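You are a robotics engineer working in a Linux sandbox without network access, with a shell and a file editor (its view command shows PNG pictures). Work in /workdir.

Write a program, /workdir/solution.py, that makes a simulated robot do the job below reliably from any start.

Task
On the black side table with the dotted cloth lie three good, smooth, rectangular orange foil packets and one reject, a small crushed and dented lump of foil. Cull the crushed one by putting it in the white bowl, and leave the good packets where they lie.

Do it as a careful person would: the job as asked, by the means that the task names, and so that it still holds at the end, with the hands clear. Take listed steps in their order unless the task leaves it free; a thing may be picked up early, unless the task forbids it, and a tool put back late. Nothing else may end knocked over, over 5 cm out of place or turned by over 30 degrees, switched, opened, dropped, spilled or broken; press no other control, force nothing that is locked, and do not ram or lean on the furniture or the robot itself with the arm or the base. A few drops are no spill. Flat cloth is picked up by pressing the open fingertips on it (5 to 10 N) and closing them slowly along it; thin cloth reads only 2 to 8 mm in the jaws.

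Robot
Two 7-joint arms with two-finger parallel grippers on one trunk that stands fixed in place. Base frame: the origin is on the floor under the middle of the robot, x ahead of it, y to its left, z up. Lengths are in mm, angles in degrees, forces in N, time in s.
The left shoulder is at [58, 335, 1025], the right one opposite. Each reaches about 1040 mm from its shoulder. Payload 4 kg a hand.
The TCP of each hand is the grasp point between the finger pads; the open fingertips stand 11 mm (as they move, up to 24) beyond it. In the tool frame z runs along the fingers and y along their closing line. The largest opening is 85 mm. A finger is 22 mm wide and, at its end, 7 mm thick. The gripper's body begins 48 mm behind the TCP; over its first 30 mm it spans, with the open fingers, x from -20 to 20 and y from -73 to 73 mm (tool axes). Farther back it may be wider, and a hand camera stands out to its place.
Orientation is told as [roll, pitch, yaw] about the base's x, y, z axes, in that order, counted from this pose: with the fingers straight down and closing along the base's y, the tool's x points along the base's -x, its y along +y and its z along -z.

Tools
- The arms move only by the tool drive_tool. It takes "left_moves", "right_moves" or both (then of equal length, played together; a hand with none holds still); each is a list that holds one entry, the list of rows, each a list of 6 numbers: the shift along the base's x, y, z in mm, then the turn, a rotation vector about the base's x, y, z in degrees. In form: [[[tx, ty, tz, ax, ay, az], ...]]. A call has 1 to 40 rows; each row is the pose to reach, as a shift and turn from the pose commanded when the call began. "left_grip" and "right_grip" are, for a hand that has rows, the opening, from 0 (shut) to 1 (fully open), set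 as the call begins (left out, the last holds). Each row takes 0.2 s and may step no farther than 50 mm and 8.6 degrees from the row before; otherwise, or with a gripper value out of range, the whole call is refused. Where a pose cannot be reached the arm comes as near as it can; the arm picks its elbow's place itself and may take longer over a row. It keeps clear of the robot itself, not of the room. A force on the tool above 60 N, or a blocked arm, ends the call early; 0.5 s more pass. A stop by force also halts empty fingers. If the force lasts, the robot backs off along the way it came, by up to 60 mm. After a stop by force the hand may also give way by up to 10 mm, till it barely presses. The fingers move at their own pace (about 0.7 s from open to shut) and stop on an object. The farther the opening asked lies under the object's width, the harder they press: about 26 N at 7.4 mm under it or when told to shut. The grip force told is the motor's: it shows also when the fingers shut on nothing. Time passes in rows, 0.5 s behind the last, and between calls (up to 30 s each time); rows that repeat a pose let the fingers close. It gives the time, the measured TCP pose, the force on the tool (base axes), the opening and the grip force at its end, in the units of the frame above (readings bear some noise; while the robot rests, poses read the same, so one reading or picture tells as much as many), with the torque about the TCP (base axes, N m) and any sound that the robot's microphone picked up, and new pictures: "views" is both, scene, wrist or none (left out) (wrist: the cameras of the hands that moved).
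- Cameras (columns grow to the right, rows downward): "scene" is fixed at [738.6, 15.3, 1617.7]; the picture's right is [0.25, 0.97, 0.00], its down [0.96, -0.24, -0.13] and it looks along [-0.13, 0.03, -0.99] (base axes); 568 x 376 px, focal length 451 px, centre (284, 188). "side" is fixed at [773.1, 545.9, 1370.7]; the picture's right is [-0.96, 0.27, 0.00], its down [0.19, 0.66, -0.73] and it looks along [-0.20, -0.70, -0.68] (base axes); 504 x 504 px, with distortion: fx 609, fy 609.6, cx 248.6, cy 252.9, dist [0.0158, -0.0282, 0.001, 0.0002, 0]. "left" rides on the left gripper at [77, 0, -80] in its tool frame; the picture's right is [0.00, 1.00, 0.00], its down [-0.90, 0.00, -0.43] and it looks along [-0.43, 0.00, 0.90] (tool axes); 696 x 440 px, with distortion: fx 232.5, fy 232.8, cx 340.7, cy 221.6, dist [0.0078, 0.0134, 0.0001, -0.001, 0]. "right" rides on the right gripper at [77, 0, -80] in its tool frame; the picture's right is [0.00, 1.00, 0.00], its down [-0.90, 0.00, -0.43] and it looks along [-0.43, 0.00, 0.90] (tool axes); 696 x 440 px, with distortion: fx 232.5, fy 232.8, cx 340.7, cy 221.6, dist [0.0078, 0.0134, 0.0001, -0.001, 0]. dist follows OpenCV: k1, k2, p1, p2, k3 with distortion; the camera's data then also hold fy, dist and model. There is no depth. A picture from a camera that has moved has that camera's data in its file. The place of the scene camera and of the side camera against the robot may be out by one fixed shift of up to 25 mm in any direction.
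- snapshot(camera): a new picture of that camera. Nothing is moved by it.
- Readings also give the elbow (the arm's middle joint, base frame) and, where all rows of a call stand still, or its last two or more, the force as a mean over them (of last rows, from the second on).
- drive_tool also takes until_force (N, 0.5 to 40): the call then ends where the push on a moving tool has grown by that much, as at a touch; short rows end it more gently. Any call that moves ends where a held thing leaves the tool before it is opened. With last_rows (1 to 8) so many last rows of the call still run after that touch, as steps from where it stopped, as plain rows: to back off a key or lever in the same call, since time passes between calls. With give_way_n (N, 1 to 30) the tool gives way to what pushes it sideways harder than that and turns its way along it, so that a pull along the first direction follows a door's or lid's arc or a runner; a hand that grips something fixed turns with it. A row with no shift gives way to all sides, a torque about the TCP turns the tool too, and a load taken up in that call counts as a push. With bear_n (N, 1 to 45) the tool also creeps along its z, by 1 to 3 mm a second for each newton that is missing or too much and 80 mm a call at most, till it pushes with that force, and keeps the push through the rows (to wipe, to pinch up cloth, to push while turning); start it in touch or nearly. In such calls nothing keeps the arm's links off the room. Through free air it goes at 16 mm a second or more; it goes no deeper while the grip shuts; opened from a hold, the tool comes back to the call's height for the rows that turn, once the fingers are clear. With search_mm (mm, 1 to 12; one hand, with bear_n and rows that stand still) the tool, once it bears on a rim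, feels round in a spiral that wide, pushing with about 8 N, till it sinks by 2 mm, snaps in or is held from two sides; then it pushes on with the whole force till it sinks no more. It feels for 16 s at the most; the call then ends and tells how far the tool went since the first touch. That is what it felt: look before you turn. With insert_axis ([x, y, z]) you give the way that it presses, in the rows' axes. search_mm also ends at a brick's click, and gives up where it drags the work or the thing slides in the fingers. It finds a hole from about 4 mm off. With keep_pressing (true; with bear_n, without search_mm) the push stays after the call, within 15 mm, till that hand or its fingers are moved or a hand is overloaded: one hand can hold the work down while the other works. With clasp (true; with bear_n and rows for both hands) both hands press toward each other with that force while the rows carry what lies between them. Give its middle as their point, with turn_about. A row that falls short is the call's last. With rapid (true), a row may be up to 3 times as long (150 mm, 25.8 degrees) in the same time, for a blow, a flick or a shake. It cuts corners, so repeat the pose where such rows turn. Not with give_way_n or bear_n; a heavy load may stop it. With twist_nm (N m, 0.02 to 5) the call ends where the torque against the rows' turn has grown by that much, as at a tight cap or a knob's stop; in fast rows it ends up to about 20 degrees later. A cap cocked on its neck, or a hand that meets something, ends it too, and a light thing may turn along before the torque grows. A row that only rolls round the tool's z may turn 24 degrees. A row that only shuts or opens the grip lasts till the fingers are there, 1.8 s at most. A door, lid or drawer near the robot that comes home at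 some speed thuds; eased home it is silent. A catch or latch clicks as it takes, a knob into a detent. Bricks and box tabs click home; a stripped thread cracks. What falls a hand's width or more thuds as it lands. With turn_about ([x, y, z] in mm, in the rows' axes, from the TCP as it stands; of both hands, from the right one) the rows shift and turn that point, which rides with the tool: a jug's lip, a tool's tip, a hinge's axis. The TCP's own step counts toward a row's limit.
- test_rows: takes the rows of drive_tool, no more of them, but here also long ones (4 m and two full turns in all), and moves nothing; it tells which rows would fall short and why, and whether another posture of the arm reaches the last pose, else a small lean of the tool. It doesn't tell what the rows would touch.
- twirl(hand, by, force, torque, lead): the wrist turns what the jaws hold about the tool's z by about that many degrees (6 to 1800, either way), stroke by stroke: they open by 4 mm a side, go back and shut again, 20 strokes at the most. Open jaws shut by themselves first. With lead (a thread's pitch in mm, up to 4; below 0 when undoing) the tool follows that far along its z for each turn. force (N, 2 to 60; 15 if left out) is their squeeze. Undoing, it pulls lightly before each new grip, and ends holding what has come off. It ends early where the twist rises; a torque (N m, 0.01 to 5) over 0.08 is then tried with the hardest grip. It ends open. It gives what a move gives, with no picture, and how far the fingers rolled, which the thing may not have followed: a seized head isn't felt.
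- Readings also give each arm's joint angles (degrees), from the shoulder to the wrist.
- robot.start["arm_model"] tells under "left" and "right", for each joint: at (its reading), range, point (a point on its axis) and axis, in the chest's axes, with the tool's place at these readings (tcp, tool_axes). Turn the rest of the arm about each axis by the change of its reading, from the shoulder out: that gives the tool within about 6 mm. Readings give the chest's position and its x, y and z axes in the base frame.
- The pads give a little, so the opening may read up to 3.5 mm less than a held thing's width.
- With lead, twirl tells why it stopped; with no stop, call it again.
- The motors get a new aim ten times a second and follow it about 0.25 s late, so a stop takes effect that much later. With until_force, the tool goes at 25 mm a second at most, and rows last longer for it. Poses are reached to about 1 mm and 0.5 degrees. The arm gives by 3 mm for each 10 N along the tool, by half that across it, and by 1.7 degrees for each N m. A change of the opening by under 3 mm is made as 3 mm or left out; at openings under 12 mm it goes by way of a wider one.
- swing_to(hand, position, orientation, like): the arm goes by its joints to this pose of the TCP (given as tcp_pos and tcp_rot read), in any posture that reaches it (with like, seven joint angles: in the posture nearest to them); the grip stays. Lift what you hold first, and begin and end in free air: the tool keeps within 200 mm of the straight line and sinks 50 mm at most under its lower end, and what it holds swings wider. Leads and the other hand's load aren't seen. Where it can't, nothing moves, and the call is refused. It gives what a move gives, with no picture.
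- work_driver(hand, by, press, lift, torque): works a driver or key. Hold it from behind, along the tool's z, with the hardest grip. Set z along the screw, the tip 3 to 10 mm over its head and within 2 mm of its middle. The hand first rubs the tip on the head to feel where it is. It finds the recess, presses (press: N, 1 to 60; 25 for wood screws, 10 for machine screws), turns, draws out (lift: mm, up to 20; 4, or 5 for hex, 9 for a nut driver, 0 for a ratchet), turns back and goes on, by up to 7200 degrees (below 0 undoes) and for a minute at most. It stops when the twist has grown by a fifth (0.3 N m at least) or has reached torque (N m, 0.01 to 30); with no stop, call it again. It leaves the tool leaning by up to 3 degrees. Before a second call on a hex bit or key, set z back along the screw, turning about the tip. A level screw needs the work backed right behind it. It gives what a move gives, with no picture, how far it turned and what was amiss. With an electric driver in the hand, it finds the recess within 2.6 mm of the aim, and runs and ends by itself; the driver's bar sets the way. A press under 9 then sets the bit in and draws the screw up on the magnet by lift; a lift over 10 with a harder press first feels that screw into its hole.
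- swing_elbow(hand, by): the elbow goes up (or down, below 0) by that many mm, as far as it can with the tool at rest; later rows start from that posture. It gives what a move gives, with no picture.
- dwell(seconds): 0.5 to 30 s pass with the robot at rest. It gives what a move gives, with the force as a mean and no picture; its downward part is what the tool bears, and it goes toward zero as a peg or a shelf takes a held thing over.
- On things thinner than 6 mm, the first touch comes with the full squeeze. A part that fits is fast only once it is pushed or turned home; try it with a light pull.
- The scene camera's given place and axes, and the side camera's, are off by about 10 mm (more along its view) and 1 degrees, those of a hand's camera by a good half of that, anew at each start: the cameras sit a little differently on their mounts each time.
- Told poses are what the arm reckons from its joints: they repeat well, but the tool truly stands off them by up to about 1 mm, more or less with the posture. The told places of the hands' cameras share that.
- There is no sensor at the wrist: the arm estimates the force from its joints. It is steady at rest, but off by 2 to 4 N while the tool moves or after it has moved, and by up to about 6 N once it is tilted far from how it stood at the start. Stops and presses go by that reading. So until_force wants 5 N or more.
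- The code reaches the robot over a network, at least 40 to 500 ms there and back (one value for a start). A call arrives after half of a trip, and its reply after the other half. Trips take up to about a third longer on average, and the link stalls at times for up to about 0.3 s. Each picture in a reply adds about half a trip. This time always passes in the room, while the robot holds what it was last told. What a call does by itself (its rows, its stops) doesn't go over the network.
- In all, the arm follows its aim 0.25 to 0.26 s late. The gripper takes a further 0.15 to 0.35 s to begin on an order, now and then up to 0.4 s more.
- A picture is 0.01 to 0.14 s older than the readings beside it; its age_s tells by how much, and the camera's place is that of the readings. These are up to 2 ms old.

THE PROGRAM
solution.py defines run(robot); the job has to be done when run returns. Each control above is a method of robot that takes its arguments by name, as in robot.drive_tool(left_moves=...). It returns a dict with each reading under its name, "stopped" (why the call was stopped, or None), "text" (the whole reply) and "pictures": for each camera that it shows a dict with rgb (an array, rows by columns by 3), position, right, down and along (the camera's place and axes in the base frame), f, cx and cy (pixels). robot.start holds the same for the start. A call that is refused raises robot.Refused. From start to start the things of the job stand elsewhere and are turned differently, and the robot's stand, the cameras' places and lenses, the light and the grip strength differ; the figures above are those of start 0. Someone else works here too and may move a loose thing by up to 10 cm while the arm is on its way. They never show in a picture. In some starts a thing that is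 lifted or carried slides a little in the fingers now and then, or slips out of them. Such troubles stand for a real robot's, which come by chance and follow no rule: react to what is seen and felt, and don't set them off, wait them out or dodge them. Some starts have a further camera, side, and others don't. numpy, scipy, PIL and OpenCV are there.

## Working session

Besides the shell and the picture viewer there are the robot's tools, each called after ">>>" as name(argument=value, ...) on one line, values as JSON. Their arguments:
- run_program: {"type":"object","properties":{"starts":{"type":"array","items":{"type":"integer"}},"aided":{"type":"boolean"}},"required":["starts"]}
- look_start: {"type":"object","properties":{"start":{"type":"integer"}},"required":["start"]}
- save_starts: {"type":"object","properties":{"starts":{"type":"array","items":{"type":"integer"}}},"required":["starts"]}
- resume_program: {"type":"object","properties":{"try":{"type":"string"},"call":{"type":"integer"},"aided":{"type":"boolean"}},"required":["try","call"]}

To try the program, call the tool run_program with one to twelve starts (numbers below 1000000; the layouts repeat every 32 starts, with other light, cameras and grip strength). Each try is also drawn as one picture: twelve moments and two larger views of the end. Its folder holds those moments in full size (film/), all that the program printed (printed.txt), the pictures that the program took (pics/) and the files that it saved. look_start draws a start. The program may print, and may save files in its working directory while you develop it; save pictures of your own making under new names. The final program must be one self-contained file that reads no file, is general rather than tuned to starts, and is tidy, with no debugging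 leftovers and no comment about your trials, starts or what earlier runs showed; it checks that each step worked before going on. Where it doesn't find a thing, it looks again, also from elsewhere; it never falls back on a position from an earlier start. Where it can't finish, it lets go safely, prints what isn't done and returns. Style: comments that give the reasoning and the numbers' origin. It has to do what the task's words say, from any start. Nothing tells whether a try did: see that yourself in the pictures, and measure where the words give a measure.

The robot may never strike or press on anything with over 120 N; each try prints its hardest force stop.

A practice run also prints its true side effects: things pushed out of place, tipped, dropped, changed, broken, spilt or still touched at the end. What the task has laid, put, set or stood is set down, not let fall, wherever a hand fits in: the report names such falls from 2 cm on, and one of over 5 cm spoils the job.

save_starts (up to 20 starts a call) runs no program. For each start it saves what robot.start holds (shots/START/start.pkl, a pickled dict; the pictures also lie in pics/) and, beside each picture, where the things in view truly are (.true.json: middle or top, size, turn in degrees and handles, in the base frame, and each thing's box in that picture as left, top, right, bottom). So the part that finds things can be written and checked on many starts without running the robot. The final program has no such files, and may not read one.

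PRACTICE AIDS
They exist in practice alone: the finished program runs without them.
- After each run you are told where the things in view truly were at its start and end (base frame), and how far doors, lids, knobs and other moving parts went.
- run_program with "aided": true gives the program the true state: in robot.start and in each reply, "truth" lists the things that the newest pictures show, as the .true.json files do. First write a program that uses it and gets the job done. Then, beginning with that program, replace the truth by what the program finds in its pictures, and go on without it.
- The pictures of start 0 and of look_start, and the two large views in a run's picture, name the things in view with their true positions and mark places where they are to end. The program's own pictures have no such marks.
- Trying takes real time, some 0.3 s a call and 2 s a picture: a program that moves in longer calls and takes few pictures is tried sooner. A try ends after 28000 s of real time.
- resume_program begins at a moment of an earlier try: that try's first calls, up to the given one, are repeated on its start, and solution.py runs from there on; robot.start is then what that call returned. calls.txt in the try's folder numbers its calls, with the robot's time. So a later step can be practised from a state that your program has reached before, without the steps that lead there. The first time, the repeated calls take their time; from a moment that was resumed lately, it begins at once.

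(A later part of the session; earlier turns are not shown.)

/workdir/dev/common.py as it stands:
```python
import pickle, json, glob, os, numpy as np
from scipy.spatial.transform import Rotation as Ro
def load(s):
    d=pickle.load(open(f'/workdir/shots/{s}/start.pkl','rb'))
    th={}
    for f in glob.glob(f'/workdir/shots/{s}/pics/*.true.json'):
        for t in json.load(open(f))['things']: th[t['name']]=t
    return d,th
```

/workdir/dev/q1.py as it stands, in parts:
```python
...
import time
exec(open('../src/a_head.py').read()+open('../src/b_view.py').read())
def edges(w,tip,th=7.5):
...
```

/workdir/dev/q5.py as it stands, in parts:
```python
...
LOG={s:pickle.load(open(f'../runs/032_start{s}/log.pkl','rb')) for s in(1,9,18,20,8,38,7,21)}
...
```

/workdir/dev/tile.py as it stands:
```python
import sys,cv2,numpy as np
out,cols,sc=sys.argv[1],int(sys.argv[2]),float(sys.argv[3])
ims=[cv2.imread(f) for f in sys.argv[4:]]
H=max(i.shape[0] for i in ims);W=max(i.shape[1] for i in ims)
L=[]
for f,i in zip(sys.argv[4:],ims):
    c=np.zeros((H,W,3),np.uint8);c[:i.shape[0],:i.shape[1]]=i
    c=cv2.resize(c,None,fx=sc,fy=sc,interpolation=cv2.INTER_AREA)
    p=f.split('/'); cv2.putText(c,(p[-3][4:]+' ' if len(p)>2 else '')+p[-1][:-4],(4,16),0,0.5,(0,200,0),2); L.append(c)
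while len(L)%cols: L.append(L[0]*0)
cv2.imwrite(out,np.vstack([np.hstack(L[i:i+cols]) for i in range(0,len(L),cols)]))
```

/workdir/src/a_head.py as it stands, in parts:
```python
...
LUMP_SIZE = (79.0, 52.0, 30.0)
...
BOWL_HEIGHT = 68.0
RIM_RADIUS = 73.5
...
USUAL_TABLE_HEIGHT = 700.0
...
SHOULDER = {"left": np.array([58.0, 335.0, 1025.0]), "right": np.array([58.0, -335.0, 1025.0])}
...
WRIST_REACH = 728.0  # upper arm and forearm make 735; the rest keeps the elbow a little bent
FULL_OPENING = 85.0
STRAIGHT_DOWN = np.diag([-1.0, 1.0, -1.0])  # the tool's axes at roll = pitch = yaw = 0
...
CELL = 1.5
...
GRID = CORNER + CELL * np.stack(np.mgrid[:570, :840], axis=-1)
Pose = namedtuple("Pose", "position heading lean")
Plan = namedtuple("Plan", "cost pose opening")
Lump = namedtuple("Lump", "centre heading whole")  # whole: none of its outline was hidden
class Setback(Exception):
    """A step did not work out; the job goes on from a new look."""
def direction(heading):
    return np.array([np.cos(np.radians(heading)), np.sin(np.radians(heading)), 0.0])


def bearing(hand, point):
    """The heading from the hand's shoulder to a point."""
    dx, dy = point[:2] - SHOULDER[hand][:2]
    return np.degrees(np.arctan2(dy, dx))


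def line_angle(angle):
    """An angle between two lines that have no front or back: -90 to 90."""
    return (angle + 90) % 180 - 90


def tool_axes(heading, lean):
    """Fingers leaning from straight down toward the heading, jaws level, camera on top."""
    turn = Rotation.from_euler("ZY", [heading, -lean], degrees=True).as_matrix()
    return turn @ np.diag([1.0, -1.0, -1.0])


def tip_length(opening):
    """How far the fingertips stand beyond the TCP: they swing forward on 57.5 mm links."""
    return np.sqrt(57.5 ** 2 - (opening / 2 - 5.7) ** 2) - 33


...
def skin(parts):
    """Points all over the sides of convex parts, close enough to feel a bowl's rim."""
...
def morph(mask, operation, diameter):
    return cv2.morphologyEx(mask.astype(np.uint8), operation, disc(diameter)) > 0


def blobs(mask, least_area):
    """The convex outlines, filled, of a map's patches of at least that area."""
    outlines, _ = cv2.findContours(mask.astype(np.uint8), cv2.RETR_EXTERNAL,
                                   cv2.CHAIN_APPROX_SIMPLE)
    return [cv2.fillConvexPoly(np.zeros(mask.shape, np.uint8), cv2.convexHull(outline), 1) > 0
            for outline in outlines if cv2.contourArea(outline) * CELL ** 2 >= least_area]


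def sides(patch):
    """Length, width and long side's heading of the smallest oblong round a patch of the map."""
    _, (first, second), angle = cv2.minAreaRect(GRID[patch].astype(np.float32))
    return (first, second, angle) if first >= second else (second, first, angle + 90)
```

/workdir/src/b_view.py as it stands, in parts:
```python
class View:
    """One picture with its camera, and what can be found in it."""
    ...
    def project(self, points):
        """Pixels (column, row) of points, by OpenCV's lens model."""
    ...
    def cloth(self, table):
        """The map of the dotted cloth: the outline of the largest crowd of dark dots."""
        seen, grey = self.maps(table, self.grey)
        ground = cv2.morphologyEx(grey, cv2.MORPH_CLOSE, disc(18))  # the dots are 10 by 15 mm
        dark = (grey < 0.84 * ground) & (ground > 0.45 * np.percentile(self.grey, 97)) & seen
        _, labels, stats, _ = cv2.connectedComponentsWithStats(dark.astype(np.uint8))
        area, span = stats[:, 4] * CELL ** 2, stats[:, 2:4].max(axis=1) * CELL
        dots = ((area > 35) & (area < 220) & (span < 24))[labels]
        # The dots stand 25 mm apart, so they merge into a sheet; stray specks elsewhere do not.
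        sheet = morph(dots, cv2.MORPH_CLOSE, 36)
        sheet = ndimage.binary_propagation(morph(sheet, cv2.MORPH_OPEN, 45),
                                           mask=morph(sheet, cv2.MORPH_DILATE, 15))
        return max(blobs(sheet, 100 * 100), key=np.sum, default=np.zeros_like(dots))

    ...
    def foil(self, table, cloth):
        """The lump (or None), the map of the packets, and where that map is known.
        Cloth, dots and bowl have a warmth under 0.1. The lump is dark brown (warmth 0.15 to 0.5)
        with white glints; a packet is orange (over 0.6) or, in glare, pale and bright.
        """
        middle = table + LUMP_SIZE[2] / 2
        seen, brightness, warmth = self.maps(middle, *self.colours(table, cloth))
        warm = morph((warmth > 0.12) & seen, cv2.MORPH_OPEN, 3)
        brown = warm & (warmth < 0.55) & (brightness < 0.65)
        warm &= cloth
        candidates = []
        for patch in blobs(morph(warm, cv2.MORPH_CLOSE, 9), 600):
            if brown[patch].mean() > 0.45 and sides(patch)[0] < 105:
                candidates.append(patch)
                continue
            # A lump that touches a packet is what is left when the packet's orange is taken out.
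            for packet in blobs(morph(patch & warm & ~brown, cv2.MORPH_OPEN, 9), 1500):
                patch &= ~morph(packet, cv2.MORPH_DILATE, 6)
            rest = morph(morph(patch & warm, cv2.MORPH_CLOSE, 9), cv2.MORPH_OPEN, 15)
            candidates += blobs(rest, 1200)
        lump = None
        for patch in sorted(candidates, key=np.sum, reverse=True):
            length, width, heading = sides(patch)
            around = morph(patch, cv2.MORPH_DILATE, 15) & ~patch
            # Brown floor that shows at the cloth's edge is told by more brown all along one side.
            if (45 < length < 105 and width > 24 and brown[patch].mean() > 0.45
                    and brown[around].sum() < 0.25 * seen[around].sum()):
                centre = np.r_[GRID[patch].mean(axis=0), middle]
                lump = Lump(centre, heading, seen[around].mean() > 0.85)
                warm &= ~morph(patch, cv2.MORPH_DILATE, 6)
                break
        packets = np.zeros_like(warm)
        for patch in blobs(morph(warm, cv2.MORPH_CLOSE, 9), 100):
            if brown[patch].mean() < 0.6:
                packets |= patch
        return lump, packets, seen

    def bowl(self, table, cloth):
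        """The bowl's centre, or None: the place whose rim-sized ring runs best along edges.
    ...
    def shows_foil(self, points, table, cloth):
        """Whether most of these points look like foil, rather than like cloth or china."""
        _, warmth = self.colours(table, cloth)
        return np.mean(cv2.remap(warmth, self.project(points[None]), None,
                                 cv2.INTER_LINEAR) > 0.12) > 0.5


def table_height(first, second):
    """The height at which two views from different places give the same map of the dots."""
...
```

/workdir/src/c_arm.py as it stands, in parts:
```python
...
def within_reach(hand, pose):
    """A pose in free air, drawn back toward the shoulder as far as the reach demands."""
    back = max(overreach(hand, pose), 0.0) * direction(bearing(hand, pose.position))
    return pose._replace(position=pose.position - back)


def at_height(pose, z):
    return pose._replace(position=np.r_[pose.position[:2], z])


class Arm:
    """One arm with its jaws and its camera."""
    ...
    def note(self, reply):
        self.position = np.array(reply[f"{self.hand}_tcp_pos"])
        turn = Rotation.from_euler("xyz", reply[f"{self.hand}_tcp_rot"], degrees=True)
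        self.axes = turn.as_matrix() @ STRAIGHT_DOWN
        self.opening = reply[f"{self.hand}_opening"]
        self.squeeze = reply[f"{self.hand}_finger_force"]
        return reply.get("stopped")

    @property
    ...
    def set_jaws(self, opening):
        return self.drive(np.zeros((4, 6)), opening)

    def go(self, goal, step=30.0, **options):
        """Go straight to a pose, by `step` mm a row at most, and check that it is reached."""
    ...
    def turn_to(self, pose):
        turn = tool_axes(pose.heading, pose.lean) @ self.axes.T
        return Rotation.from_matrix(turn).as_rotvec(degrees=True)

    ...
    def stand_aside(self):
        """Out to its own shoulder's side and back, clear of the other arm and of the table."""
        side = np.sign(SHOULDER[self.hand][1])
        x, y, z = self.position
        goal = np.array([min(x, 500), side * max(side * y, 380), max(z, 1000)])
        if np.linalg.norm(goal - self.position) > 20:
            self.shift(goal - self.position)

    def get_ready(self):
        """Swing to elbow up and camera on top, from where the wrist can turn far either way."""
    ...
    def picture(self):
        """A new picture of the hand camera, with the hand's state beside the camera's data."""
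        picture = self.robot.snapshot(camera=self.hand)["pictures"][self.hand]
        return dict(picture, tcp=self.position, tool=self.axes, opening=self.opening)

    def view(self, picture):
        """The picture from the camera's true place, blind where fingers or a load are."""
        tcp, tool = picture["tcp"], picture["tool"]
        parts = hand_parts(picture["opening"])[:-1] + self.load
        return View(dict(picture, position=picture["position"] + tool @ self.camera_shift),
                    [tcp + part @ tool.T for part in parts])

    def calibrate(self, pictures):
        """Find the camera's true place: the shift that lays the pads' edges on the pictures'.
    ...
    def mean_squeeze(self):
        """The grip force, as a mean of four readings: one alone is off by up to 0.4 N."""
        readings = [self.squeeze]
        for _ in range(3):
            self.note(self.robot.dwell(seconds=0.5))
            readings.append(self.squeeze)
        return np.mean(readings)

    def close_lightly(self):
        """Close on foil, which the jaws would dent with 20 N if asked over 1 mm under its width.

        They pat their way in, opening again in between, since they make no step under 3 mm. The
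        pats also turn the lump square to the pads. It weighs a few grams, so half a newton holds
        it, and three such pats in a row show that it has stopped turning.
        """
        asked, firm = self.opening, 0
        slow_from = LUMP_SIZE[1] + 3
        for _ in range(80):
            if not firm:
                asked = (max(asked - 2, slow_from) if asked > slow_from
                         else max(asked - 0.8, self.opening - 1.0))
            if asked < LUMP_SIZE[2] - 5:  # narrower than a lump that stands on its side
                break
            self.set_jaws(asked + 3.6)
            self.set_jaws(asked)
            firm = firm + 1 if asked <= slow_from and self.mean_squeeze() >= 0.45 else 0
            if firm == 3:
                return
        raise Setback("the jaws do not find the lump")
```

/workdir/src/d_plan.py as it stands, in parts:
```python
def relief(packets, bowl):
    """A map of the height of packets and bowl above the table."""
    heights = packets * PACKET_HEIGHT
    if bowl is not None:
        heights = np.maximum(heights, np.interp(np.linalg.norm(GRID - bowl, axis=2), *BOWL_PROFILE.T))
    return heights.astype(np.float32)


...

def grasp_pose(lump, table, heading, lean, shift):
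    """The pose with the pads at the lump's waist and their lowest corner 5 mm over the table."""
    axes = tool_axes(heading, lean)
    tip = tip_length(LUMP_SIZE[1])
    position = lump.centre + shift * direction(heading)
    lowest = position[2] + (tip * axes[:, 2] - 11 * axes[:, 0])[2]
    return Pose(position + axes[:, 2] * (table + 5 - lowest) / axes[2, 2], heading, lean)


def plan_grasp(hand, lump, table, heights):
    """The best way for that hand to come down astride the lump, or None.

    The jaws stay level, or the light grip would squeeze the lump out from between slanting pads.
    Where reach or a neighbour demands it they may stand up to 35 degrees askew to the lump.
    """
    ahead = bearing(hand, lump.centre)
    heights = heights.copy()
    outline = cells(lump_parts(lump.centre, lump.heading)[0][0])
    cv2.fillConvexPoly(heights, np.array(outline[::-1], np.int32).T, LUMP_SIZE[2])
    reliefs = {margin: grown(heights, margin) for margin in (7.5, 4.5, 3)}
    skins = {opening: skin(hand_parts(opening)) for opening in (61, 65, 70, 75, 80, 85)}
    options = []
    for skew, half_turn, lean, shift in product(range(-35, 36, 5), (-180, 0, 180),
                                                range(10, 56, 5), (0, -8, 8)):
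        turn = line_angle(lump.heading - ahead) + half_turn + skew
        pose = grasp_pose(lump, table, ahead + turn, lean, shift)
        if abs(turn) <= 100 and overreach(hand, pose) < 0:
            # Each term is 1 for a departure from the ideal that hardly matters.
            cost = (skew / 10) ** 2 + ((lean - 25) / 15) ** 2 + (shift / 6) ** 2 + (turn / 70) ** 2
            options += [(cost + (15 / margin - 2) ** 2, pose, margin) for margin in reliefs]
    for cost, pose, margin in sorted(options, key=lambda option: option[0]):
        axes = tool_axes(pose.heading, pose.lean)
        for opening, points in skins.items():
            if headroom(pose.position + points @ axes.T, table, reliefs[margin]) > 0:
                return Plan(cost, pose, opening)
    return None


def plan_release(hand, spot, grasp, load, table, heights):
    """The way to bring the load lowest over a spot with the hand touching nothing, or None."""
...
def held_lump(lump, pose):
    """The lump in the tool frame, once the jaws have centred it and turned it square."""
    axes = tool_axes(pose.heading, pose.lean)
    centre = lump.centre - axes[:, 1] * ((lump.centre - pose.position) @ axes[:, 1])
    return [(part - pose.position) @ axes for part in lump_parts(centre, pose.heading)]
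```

View /workdir/dev/a.png

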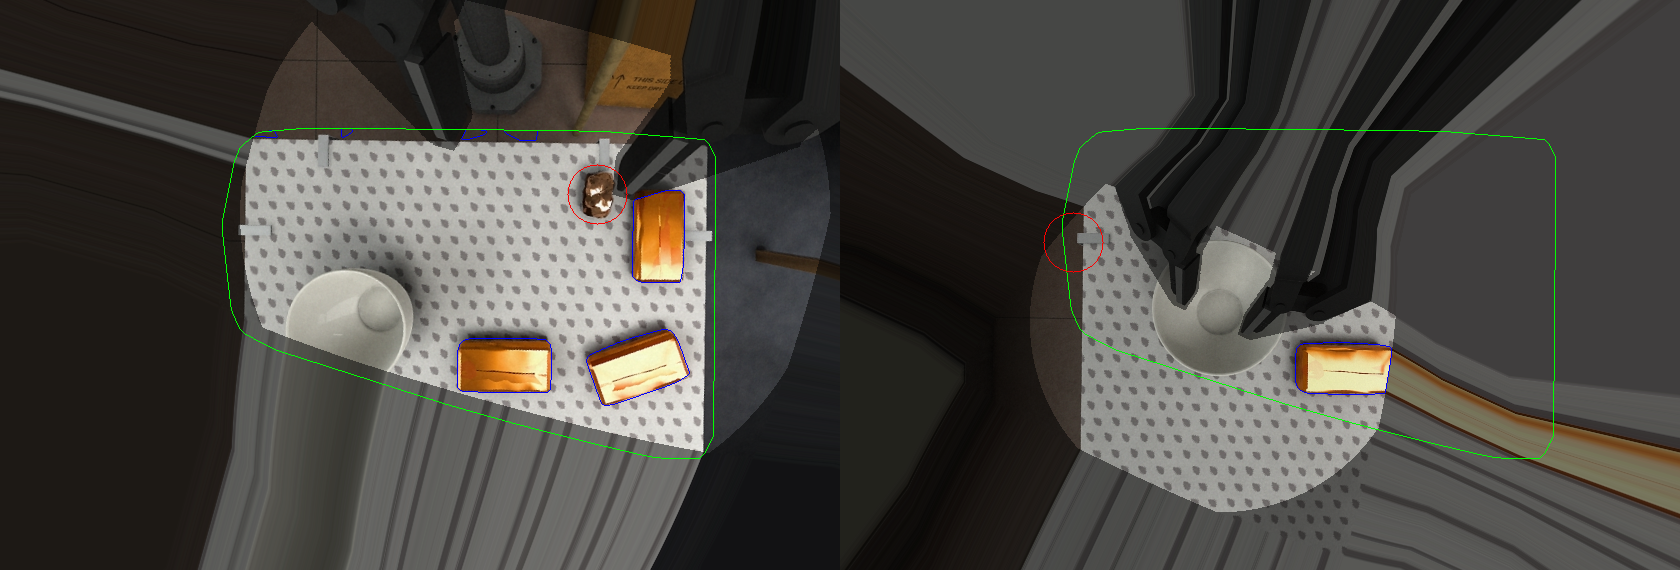

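```bash
cd /workdir && python - <<'E'
b=open('src/b_view.py').read()
b=b.replace('''            # Brown floor that shows at the cloth's edge is told by more brown all along one side.
            if (45 < length < 105 and width > 24 and brown[patch].mean() > 0.45
                    and brown[around].sum() < 0.25 * seen[around].sum()):
''','''            core = brightness[morph(patch, cv2.MORPH_ERODE, 12)]
            # Crinkles make light and shade; brown floor that shows at the cloth's edge is even.
            if (45 < length < 105 and width > 24 and brown[patch].mean() > 0.45
                    and core.std() > CRINKLE * core.mean()):
                self.info = (round(float(core.std()/core.mean()),2), int(length), int(width), round(brown[patch].mean().item(),2)) #DEV
''')
b=b.replace('''        sheet = ndimage.binary_propagation(morph(sheet, cv2.MORPH_OPEN, 45),
                                           mask=morph(sheet, cv2.MORPH_DILATE, 15))
''','''        sheet &= ndimage.binary_propagation(morph(sheet, cv2.MORPH_OPEN, 45),
                                            mask=morph(sheet, cv2.MORPH_DILATE, 15))
''')
open('src/b_view.py','w').write(b)
E
cd dev && cat > q8.py <<'E'
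exec(open('q5.py').read().split('ims=[]')[0])
CRINKLE=0.; T=[];F=[]
for s,l in LOG.items():
    arm=Arm.__new__(Arm); arm.load=[]
    P=[dict(e[2],tcp=e[3],tool=e[4],opening=e[5]) for e in l]
    arm.calibrate(P[:2]); V=[arm.view(p) for p in P]; z=702
    cloth=V[0].cloth(z)|V[1].cloth(z); cloth=blobs(cloth,0)[0]; w={t['name']:t for e in l for t in e[6]}['crumpled foil wad']['centre']
    for v in V:
        lump,pk,seen=v.foil(z,cloth)
        if lump: (T if np.linalg.norm(lump.centre-w)<20 else F).append((v.info,s,'h'))
for s in range(40):
  d,th=load(s)
  for cam in ('scene','side'):
    if cam not in d['pictures']: continue
    v=View(d['pictures'][cam]); c=v.cloth(700.)
    try: lump,pk,seen=v.foil(700.,c)
    except Setback: print(s,cam,'nocloth'); continue
    b=v.bowl(700.,c); w=th['crumpled foil wad']['centre']
    if lump: (T if np.linalg.norm(lump.centre-w)<45 else F).append((v.info,s,cam))
    elif cam=='scene': print(s,cam,'no lump')
    if cam=='scene' and (b is None or np.linalg.norm(b-th['rag bowl']['centre'][:2])>40): print(s,'bowl',b,v.fit.max())
print(len(T),sorted(T)[:6],sorted(T,key=lambda t:t[0][3])[:5]);print(F)
E
python q8.py
```

```text
104 [((0.27, 73, 43, 0.93), 21, 'scene'), ((0.31, 69, 43, 0.84), 21, 'h'), ((0.31, 69, 43, 0.9), 1, 'scene'), ((0.32, 65, 43, 0.81), 9, 'scene'), ((0.33, 69, 46, 0.78), 37, 'side'), ((0.33, 75, 57, 0.89), 16, 'side')] [((0.42, 69, 46, 0.46), 1, 'h'), ((0.5, 73, 46, 0.51), 18, 'h'), ((0.45, 68, 47, 0.53), 7, 'h'), ((0.38, 70, 48, 0.55), 1, 'h'), ((0.4, 71, 45, 0.56), 18, 'h')]
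[]
```

```bash
cd /workdir && python - <<'E'
b=open('src/b_view.py').read()
i=b.index('        candidates = []'); j=b.index('        packets = np.zeros_like(warm)')
b=b[:i]+'''        candidates = []
        for patch in blobs(morph(warm, cv2.MORPH_CLOSE, 9), 600):
            if sides(patch)[0] > 105 or brown[patch].mean() < 0.3:
                # A lump that touches a packet is what is left when the orange is taken out.
                for packet in blobs(morph(patch & warm & ~brown, cv2.MORPH_OPEN, 9), 1500):
                    patch &= ~morph(packet, cv2.MORPH_DILATE, 6)
                rest = morph(morph(patch & warm, cv2.MORPH_CLOSE, 9), cv2.MORPH_OPEN, 15)
                candidates += blobs(rest, 1200)
            else:
                candidates.append(patch)
        found = []
        for patch in candidates:
            length, width, heading = sides(patch)
            core = brightness[morph(patch, cv2.MORPH_ERODE, 12)]
            # Crinkles make light and shade; brown floor that shows at the cloth's edge is even.
            if (45 < length < 105 and width > 24 and brown[patch].mean() > 0.3
                    and core.std() > 0.15 * core.mean()):
                whole = seen[morph(patch, cv2.MORPH_DILATE, 12) & ~patch].mean() > 0.85
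                lump = Lump(np.r_[GRID[patch].mean(axis=0), middle], heading, whole)
                found.append((whole + brown[patch].mean(), lump, patch))
        lump = None
        if found:
            _, lump, patch = max(found, key=lambda entry: entry[0])
            warm &= ~morph(patch, cv2.MORPH_DILATE, 6)
'''+b[j:]
open('src/b_view.py','w').write(b)
E
cat > src/e_job.py <<'E'
class Job:
    """What is known of the table, and the steps of the job."""

    def __init__(self, robot):
        self.robot = robot
        self.arms = {hand: Arm(robot, hand) for hand in SHOULDER}
        self.arm = None  # the one that is over the table
        self.setbacks = dict.fromkeys(SHOULDER, 0)
        self.table = USUAL_TABLE_HEIGHT
        self.cloth = self.packets = np.zeros(GRID.shape[:2], bool)
        self.lump = self.bowl = None  # where they were last seen

    @property
    def heights(self):
        return relief(self.packets, self.bowl)

    @property
    def travel_height(self):
        """Of the TCP: what hangs up to 35 mm under it passes 20 mm over the bowl."""
        return self.table + BOWL_HEIGHT + 55

    def take_in(self, view):
        """Bring the maps and places up to date; gives the lump and bowl that this view shows."""
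        self.cloth = max(blobs(self.cloth | view.cloth(self.table), 0), key=np.sum,
                         default=self.cloth)
        lump, packets, seen = view.foil(self.table, self.cloth)
        bowl = view.bowl(self.table, self.cloth)
        self.packets = np.where(seen, packets, self.packets)
        self.lump = lump or self.lump
        self.bowl = self.bowl if bowl is None else bowl
        print("   look", lump and (np.round(lump.centre[:2]), round(lump.heading), bool(lump.whole)), bowl, round(view.fit.max(), 2)) #DEV
        return lump, bowl

    def look(self):
        return self.take_in(self.arm.view(self.arm.picture()))

    def glance(self):
        """A rough look with the scene camera, the arms out of its way."""
        for arm in self.arms.values():
            arm.stand_aside()
        self.arm = None
        self.take_in(View(self.robot.snapshot(camera="scene")["pictures"]["scene"]))

    def travel(self, goal, **options):
        """Up, across and down, so that nothing on the table is brushed."""
        arm = self.arm
        for pose in (arm.pose, goal):
            if pose.position[2] < self.travel_height - 3:
                arm.go(at_height(pose, self.travel_height), step=20)
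        arm.go(goal, **options)

    def viewpoint(self, spot):
        """With the camera upright and 330 mm over the table, and the spot clear of the fingers."""
        heading = bearing(self.arm.hand, spot)
        position = np.r_[spot[:2], self.table + 230] - 50 * direction(heading)
        return within_reach(self.arm.hand, Pose(position, heading, 25.0))

    def viewpoints(self, first):
        """That over the first spot, if there is one, then some all over the table's near half."""
        middle = GRID[self.cloth].mean(axis=0) if self.cloth.any() else GRID.mean(axis=(0, 1))
        spots = [middle + offset for offset in product((-150, 0), (0, 200, -200))]
        return [self.viewpoint(spot) for spot in [first] + spots if spot is not None]

    def survey(self, hand):
        """Bring that hand over the table, and measure its camera's place and the table's height."""
        arm = self.arms[hand]
        if arm is not self.arm:
            for other in self.arms.values():
                other.stand_aside()
            self.arm = arm
            arm.get_ready()
        # 100 mm apart, the next dot cannot pass for the right one within 80 mm of height.
        middle, pictures = self.viewpoints(self.lump and self.lump.centre)[0], []
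        for side in (50, -50):
            position = middle.position + side * direction(middle.heading + 90)
            self.travel(middle._replace(position=position), opening=FULL_OPENING)
            pictures.append(arm.picture())
        arm.calibrate(pictures)
        views = [arm.view(picture) for picture in pictures]
        self.table = table_height(*views)
        print("survey", hand, arm.camera_shift, self.table) #DEV
        for view in views:
            self.take_in(view)

    def find_lump(self):
        for pose in self.viewpoints(self.lump and self.lump.centre):
            self.travel(pose)
            lump, _ = self.look()
            if lump and not lump.whole:
                self.travel(self.viewpoint(lump.centre))
                lump, _ = self.look()
            if lump and lump.whole:
                return
        self.glance()
        raise Setback("the crushed lump is not to be seen")

    def find_bowl(self):
        for pose in self.viewpoints(self.bowl):
            self.travel(pose)
            if self.look()[1] is not None:
                return
        raise Setback("the bowl is not to be seen")

    def best_hand(self):
        """The hand with the easiest grasp and the lowest release; else the nearer one."""
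        def cost(hand):
            total = 3 * self.setbacks[hand] - 3 * (self.arms[hand] is self.arm)
            if self.lump is None:
                return total
            grasp = plan_grasp(hand, self.lump, self.table, self.heights)
            if grasp is None:
                return total + np.linalg.norm(self.lump.centre - SHOULDER[hand])
            release = self.plan_bowl(hand, grasp.pose, held_lump(self.lump, grasp.pose))
            return total + grasp.cost + (release.cost / 3 if release else 40)

        return min(SHOULDER, key=cost)

    def plan_bowl(self, hand, grasp, load):
        if self.bowl is None:
            return None
        return plan_release(hand, self.bowl, grasp, load, self.table, self.heights)

    def straddle(self):
        """Bring the open jaws down astride the lump, looking again just before and after."""
        arm = self.arm
        for _ in range(5):
            aim, plan = self.lump, plan_grasp(arm.hand, self.lump, self.table, self.heights)
            if plan is None:
                raise Setback(f"the {arm.hand} hand has no way to the lump")
            print("grasp", round(plan.cost, 1), np.round(plan.pose.position), round(plan.pose.heading), plan.pose.lean, plan.opening) #DEV
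            # From here the fingertips clear the lump by 20 mm and the camera sees all of it.
            hover = at_height(plan.pose, plan.pose.position[2] + 45)
            if np.linalg.norm(hover.position - arm.position) > 12 or np.linalg.norm(
                    arm.turn_to(hover)) > 12:
                self.travel(hover, until_force=TOUCH)
                if not self.look()[0]:
                    self.find_lump()
                continue
            arm.go(hover, opening=plan.opening)
            arm.go(plan.pose, step=4, until_force=TOUCH)
            lump, _ = self.look()
            if lump and np.linalg.norm(lump.centre - aim.centre) < 10:
                self.lump = aim
                return
            arm.go(hover)
            self.find_lump()
        raise Setback("the lump does not stay where it was seen")

    def check_load(self):
        """Raise a setback if the jaws have lost the lump; else look round."""
        arm = self.arm
        view = arm.view(arm.picture())
        points = skin(arm.load)
        core = (points + points.mean(axis=0)) / 2
        if not view.shows_foil(arm.position + core @ arm.axes.T, self.table, self.cloth):
            arm.load = []
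            raise Setback("the lump has slipped from the jaws")
        return self.take_in(view)

    def pick(self):
        arm = self.arm
        self.straddle()
        arm.close_lightly()
        print("held", arm.opening, arm.squeeze) #DEV
        self.grasp, arm.load = arm.pose, held_lump(self.lump, arm.pose)
        arm.go(at_height(arm.pose, self.travel_height), step=15)
        self.check_load()

    def lower_and_open(self, plan):
        arm = self.arm
        arm.go(plan.pose, step=4, until_force=TOUCH)
        arm.set_jaws(plan.opening)
        arm.load = []
        arm.go(at_height(arm.pose, self.travel_height), step=10)

    def put_in_bowl(self):
        """Carry the lump over the bowl, look whether that is still there, and set the lump down."""
        arm = self.arm
        for _ in range(5):
            plan = self.plan_bowl(arm.hand, self.grasp, arm.load)
            if plan is None:
                raise Setback(f"the {arm.hand} hand does not reach into the bowl")
            print("release", round(plan.cost, 1), np.round(plan.pose.position), round(plan.pose.heading), plan.pose.lean) #DEV
            aim = self.bowl
            self.travel(at_height(plan.pose, self.travel_height), step=20)
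            if self.check_load()[1] is None:
                self.find_bowl()
            elif np.linalg.norm(self.bowl - aim) < 8:
                self.lower_and_open(self.plan_bowl(arm.hand, self.grasp, arm.load) or plan)
                return
        raise Setback("the bowl does not stay where it was seen")

    def set_down(self):
        """Put a held lump on free cloth where both hands reach well, for either to take it up."""
        arm = self.arm
        room = ndimage.distance_transform_edt(self.cloth & (self.heights == 0)) * CELL
        # 70 mm of room take the lump and the open fingers; 800 mm ahead both arms lean little.
        badness = 10 * np.maximum(70 - room, 0) + np.linalg.norm(GRID - (800, 0), axis=2)
        spot = GRID[np.unravel_index(np.argmin(badness), badness.shape)]
        plan = plan_release(arm.hand, spot, self.grasp, arm.load, self.table, self.heights)
        plan = plan or Plan(0, self.grasp, LUMP_SIZE[1] + 6)
        self.travel(at_height(plan.pose, self.travel_height), step=20)
        self.lump = self.lump._replace(centre=plan.pose.position)
        self.lower_and_open(plan)

    def is_done(self):
        return np.linalg.norm(self.lump.centre[:2] - self.bowl) < RIM_RADIUS - LUMP_SIZE[1] / 2

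    def attempt(self):
        """One go at the job, from whatever state; tells whether the lump is seen in the bowl."""
        if self.arm and self.arm.load:
            self.set_down()
        self.survey(self.best_hand())
        self.find_bowl()
        self.find_lump()
        if self.is_done():
            return True
        if self.best_hand() != self.arm.hand:
            return False
        self.pick()
        self.put_in_bowl()
        self.travel(self.viewpoint(self.bowl), opening=FULL_OPENING)
        lump, bowl = self.look()
        return lump is not None and bowl is not None and self.is_done()


def run(robot):
    job = Job(robot)
    done = False
    job.glance()
    for _ in range(8):
        try:
            done = job.attempt()
        except (Setback, robot.Refused) as setback:
            print(f"Setback: {setback}")
            if job.arm:
                job.setbacks[job.arm.hand] += 1
        if done:
            break
    print("The crushed lump lies in the bowl." if done else
          "Not done: the crushed lump is not in the bowl.")
E
sed -i 's/^FULL_OPENING = 85.0/FULL_OPENING = 85.0\nTOUCH = 10.0  # ends a descent; safely over the 4 N by which the moving arm misjudges a force/' src/a_head.py
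cat > build.sh <<'E'
#!/bin/bash
cd /workdir; cat src/a_head.py src/b_view.py src/c_arm.py src/d_plan.py src/e_job.py > /tmp/all.py
if [ "$1" = final ]; then grep -v '#DEV' /tmp/all.py > solution.py; else cp /tmp/all.py solution.py; fi
python -m py_compile solution.py && wc -l solution.py
E
chmod +x build.sh; ./build.sh
```

```text
799 solution.py
```

>>> run_program(starts=[0,1])

```text
start 0: the program ran to its end; ended at 148 s after 94 calls; force stops 0; side effects: none; picture: runs/033_start0/film.png
truly, at the start (base frame, mm): crumpled foil wad middle [813.0, 161.0, 717.0], turned 173.0 degrees; rag bowl middle [768.0, -61.0, 736.0], turned 125.0 degrees
truly, at the end (base frame, mm): crumpled foil wad middle [767.0, -63.0, 725.0], turned 132.0 degrees; rag bowl middle [768.0, -61.0, 736.0], turned 125.0 degrees; gold foil packet middle [1000.0, 139.0, 713.0], turned -90.0 degrees
   look (array([806., 173.]), 180, True) [760. -60.] 0.78
survey left [-0.25  1.9   5.75] 702.0
   look (array([814., 164.]), 173, True) [767.5 -57. ] 0.86
   look (array([816., 163.]), 173, True) [767.5 -57. ] 0.83
   look (array([818., 163.]), 166, True) [769.  -61.5] 0.81
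   look (array([815., 163.]), 171, True) [767.5 -57. ] 0.83
grasp 0.0 [809. 164. 730.] -9 25 75
   look (array([814., 163.]), 174, True) None 0.36
grasp 0.0 [808. 163. 730.] -6 25 75
   look (array([814., 162.]), 173, True) None 0.28
held 51.2 1.3
   look None [764.5 -58.5] 0.64
release 34.9 [764. -58. 748.] -49 20
   look None [766.  -61.5] 0.74
   look (array([770., -62.]), 135, True) [769. -60.] 0.8
The crushed lump lies in the bowl.

start 1: the program ran to its end; ended at 494 s after 352 calls; force stops 0; side effects: none; picture: runs/033_start1/film.png
truly, at the start (base frame, mm): crumpled foil wad middle [887.0, -38.0, 717.0], turned 95.0 degrees; rag bowl middle [746.0, -220.0, 736.0], turned 49.0 degrees
truly, at the end (base frame, mm): crumpled foil wad middle [745.0, -218.0, 725.0], turned 10.0 degrees; rag bowl middle [746.0, -220.0, 736.0], turned 49.0 degrees; gold foil packet middle [1000.0, -60.0, 713.0], turned -90.0 degrees
   look (array([866., -36.]), 90, True) [ 719.5 -217.5] 0.88
survey right [-5.05 -1.45  7.7 ] 700.0
   look (array([887., -37.]), 90, True) None 0.52
   look (array([887., -38.]), 96, True) [ 743.5 -222. ] 0.93
   look (array([887., -38.]), 90, True) [ 745. -219.] 0.88
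   look (array([887., -37.]), 90, True) [ 745.  -220.5] 0.61
grasp 11.1 [881. -48. 727.] 60 45 85
   look (array([887., -38.]), 90, True) None 0.39
grasp 11.1 [881. -49. 727.] 60 45 85
   look (array([887., -38.]), 90, True) None 0.23
held 54.0 0.1
   look None None 0.37
release 40.0 [ 739. -222.  754.] 9 20
Setback: the lump has slipped from the jaws
survey right [-3.1 -1.2  9.1] 701.0
   look (array([892., -25.]), 76, True) None 0.49
   look (array([891., -26.]), 76, True) [ 746.5 -220.5] 0.91
   look (array([891., -26.]), 76, True) [ 746.5 -219. ] 0.87
   look (array([891., -25.]), 76, True) [ 748. -219.] 0.55
grasp 5.4 [884. -37. 728.] 61 50 75
   look (array([891., -25.]), 76, True) None 0.34
grasp 5.4 [884. -37. 728.] 61 50 75
   look (array([891., -25.]), 76, True) None 0.24
held 50.0 0.3
Setback: the lump has slipped from the jaws
survey right [-3.1  -1.7   9.35] 700.0
   look (array([892., -24.]), 63, True) None 0.5
   look (array([892., -26.]), 63, True) [ 746.5 -219. ] 0.82
   look (array([892., -26.]), 59, True) [ 746.5 -217.5] 0.86
   look (array([892., -25.]), 63, True) [ 748. -219.] 0.55
grasp 2.2 [886. -34. 728.] 53 40 75
   look (array([892., -25.]), 58, True) None 0.39
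grasp 1.5 [885. -33. 728.] 53 40 75
   look (array([892., -25.]), 56, True) None 0.3
held 50.0 0.7
   look None None 0.36
release 37.9 [ 742. -220.  752.] 10 20
   look None [ 745. -219.] 0.87
   look (array([ 756., -214.]), 135, True) [ 746.5 -217.5] 0.88
The crushed lump lies in the bowl.
```

```bash
cd /workdir && head -c 1500 runs/033_start1/calls.txt; echo; sed -n 58,100p runs/033_start1/calls.txt | cut -c1-160; ls runs/033_start1/pics/*.png | xargs -n1 basename | tr '\n' ' '
```

```text
1 2.7 s drive_tool
2 4.1 s drive_tool
3 4.2 s snapshot
4 6.3 s drive_tool
5 15.0 s swing_to
6 18.2 s drive_tool
7 18.3 s snapshot
8 20.2 s drive_tool
9 20.3 s snapshot
10 26.8 s drive_tool
11 26.9 s snapshot
12 29.9 s drive_tool
13 30.0 s snapshot
14 33.6 s drive_tool
15 36.6 s drive_tool
16 36.7 s snapshot
17 38.4 s drive_tool
18 41.8 s drive_tool
19 41.8 s snapshot
20 43.6 s drive_tool
21 45.0 s drive_tool
22 46.4 s drive_tool
23 47.7 s drive_tool
24 49.1 s drive_tool
25 50.5 s drive_tool
26 51.9 s drive_tool
27 53.3 s drive_tool
28 54.7 s drive_tool
29 56.4 s drive_tool
30 57.8 s drive_tool
31 59.5 s drive_tool
32 60.9 s drive_tool
33 62.7 s drive_tool
34 64.1 s drive_tool
35 65.7 s drive_tool
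36 67.1 s drive_tool
37 68.9 s drive_tool
38 70.3 s drive_tool
39 72.0 s drive_tool
40 73.4 s drive_tool
41 75.2 s drive_tool
42 76.6 s drive_tool
43 78.2 s drive_tool
44 79.6 s drive_tool
45 81.4 s drive_tool
46 82.8 s drive_tool
47 84.5 s drive_tool
48 85.9 s drive_tool
49 87.9 s drive_tool
50 89.3 s drive_tool
51 90.7 s drive_tool
52 91.8 s dwell
53 92.9 s dwell
54 93.9 s dwell
55 95.3 s drive_tool
56 97.1 s drive_tool
57 98.2 s dwell
58 99.3 s dwell
59 100.4 s dwell
60 101.8 s drive_tool
61 103.2 s drive_tool
62 104.2 s dwell
63 105.3 s dwell
64 106.4 s dwell
65 107.8 s drive_tool
66 109.2 s drive_tool
67 110.3 s dwell
68 111.4 s dwell
69 112.5 s dwell
70 113.8 s drive_tool
71 115.6 s drive_tool
72 116.7 s dwell
73 117.8 s dwell
74 118.9 s dwell
75 120.3 s drive_tool
76 121.7 s d
58 99.3 s dwell
59 100.4 s dwell
60 101.8 s drive_tool
61 103.2 s drive_tool
62 104.2 s dwell
63 105.3 s dwell
64 106.4 s dwell
65 107.8 s drive_tool
66 109.2 s drive_tool
67 110.3 s dwell
68 111.4 s dwell
69 112.5 s dwell
70 113.8 s drive_tool
71 115.6 s drive_tool
72 116.7 s dwell
73 117.8 s dwell
74 118.9 s dwell
75 120.3 s drive_tool
76 121.7 s drive_tool
77 122.8 s dwell
78 123.9 s dwell
79 125.0 s dwell
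80 126.3 s drive_tool
81 128.3 s drive_tool
82 129.4 s dwell
83 130.5 s dwell
84 131.6 s dwell
85 133.0 s drive_tool
86 134.4 s drive_tool
87 135.4 s dwell
88 136.5 s dwell
89 137.6 s dwell
90 139.0 s drive_tool
91 140.4 s drive_tool
92 141.5 s dwell
93 142.6 s dwell
94 143.7 s dwell
95 145.0 s drive_tool
96 146.4 s drive_tool
97 147.5 s dwell
98 148.6 s dwell
99 149.7 s dwell
100 151.1 s drive_tool
000_left.png 000_right.png 000_scene.png 000_side.png 003_scene.png 008_right.png 011_right.png 014_right.png 016_right.png 020_right.png 024_right.png 145_right.png 148_right.png 150_right.png 152_right.png 155_right.png 157_right.png 160_right.png 164_right.png 280_right.png 282_right.png 284_right.png 287_right.png 289_right.png 292_right.png 295_right.png 387_right.png 389_right.png 395_right.png 
```

View /workdir/runs/033_start1/film.png

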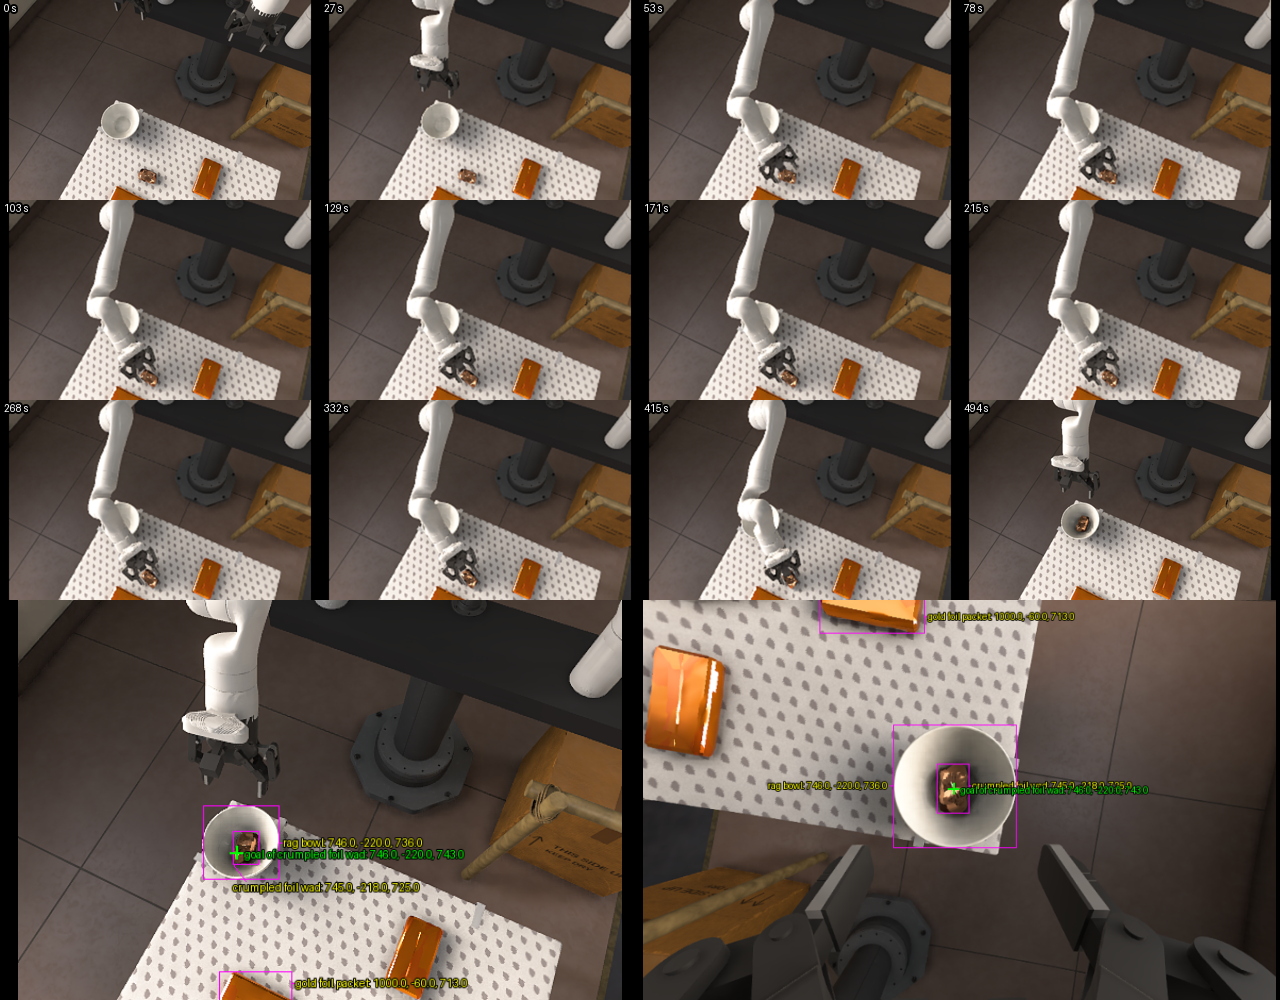

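```bash
cd /workdir && p=runs/033_start1/pics && python dev/tile.py dev/a.png 3 0.75 $p/{024,145,148,164,280,295,387,389}_right.png runs/033_start0/pics/$(ls runs/033_start0/pics | grep left.png | tail -3 | head -1)
```

```text
(no output)
```

View /workdir/dev/a.png

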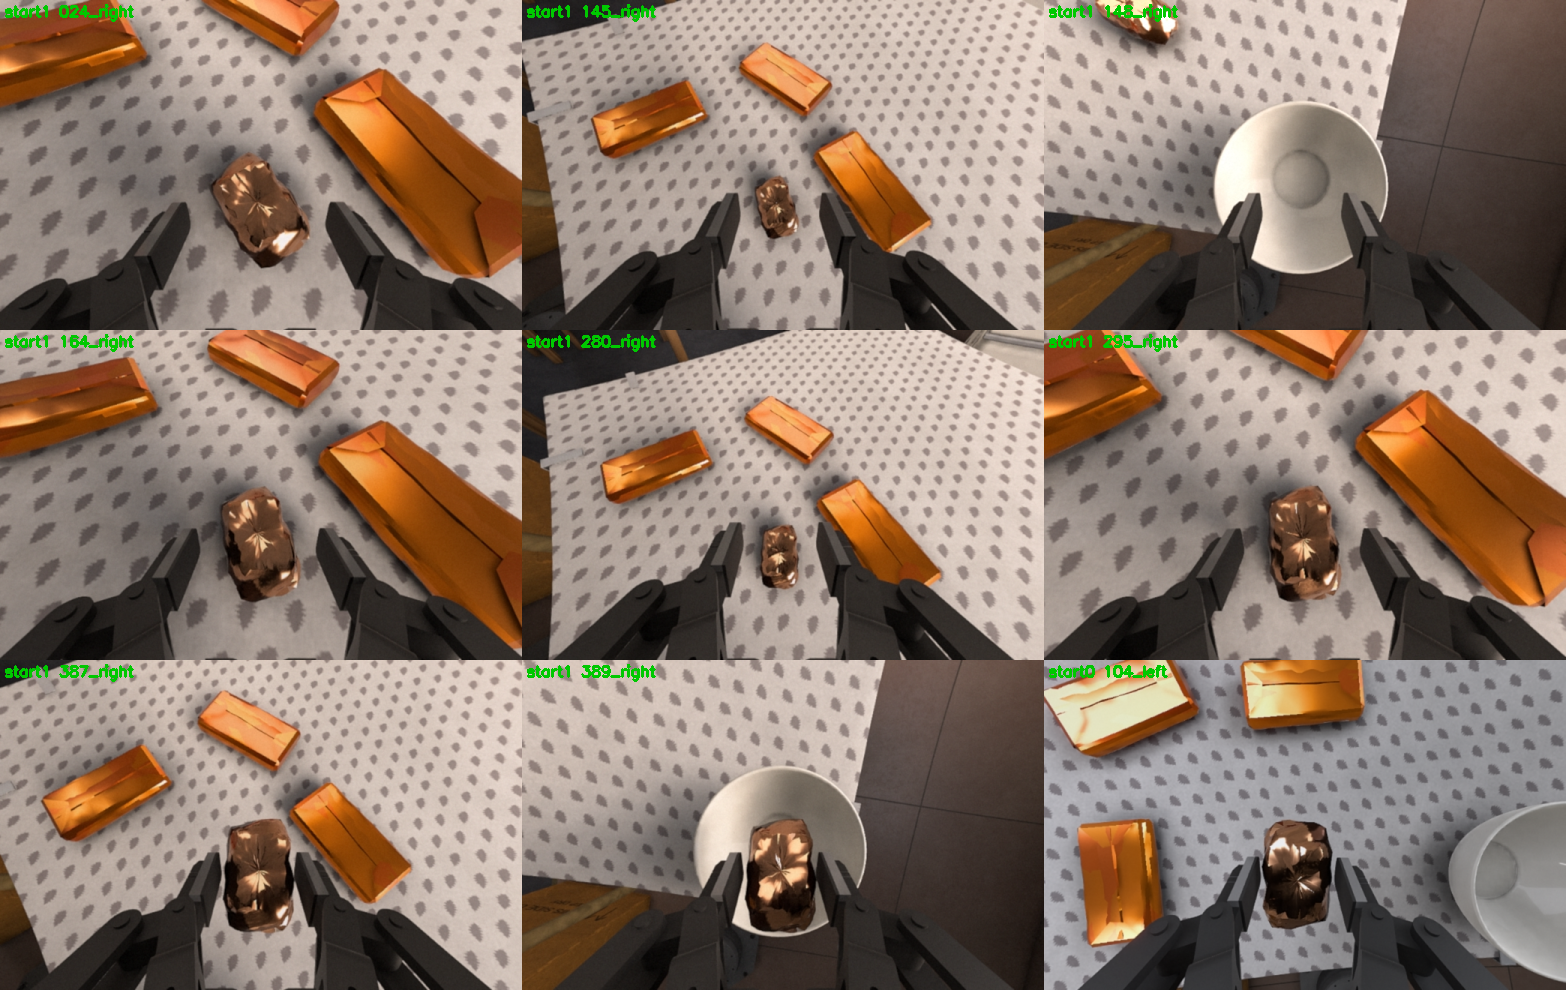

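```bash
cd /workdir && python - <<'E'
d=open('src/d_plan.py').read()
i=d.index('def grasp_pose'); j=d.index('def plan_grasp')
d=d[:i]+'''def grasp_pose(lump, table, heading, lean, shift):
    """The pose with the pads' lowest corner 4 mm over the table and the lump's waist amid them.

    The lump is widest at its middle; a pad that misses that would squeeze it out like a pip.
    """
    axes = tool_axes(heading, lean)
    rise = LUMP_SIZE[2] / 2 - 4
    sine, cosine = np.sin(np.radians(lean)), np.cos(np.radians(lean))
    # At the waist's height a 22 mm pad reaches from behind its lowest corner to ahead of it.
    behind, stretch = rise * sine / cosine, min(rise / sine, 22) / cosine
    corner = np.r_[lump.centre[:2], table + 4] + (shift + behind - stretch / 2) * direction(heading)
    return Pose(corner - axes @ (-11, 0, tip_length(LUMP_SIZE[1])), heading, lean)


'''+d[j:]
d=d.replace("range(10, 56, 5), (0, -8, 8)","range(10, 56, 5), (0, -4, 4)").replace("(shift / 6) ** 2","(shift / 2) ** 2")
open('src/d_plan.py','w').write(d)
c=open('src/c_arm.py').read()
c=c.replace('''        return np.mean(readings)
''','''        self.log.append(f"{self.opening}/{np.mean(readings):.1f}") #DEV
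        return np.mean(readings)
''').replace('''        asked, firm = self.opening, 0
''','''        asked, firm = self.opening, 0
        self.log = [] #DEV
''').replace('''        picture = self.robot.snapshot(camera=self.hand)["pictures"][self.hand]
''','''        picture = self.robot.snapshot(camera=self.hand)["pictures"][self.hand]
''').replace('''        return reply.get("stopped")
''','''        self.force = reply[f"{self.hand}_ft_force"] #DEV
        return reply.get("stopped")
''')
open('src/c_arm.py','w').write(c)
e=open('src/e_job.py').read()
e=e.replace('''print("held", arm.opening, arm.squeeze) #DEV''','''print("held", " ".join(arm.log), arm.force); self.truth() #DEV''')
e=e.replace('''        self.straddle()
''','''        self.straddle()
        self.truth() #DEV
''')
e=e.replace('''        arm.go(at_height(arm.pose, self.travel_height), step=15)
''','''        arm.go(at_height(arm.pose, self.travel_height), step=15)
        self.truth() #DEV
''')
e=e.replace('''    def look(self):''','''    def truth(self): #DEV
        if "truth" not in self.robot.start: return #DEV
        a = self.arm; t = [t for t in self.robot.snapshot(camera=a.hand)["truth"] if "wad" in t["name"]] #DEV
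        if t: print("   wad in tool", np.round((t[0]["centre"] - a.position) @ a.axes), round(line_angle(t[0]["yaw"] - a.pose.heading)), t[0]["tilt"], a.force) #DEV
    def look(self):''')
e=e.replace('''        print("   look",''','''        if VERBOSE: print("   look",''').replace('class Job:','VERBOSE = False #DEV\nclass Job:')
e=e.replace('''core = (points + points.mean(axis=0)) / 2''','''core = 0.8 * points + 0.2 * points.mean(axis=0)''')
open('src/e_job.py','w').write(e)
b=open('src/b_view.py').read()
b=b.replace('''        return np.mean(cv2.remap(warmth''','''        print("   foil share", round(np.mean(cv2.remap(warmth, self.project(points[None]), None, cv2.INTER_LINEAR) > 0.12), 2)) #DEV
        return np.mean(cv2.remap(warmth''')
open('src/b_view.py','w').write(b)
E
./build.sh
```

```text
815 solution.py
```

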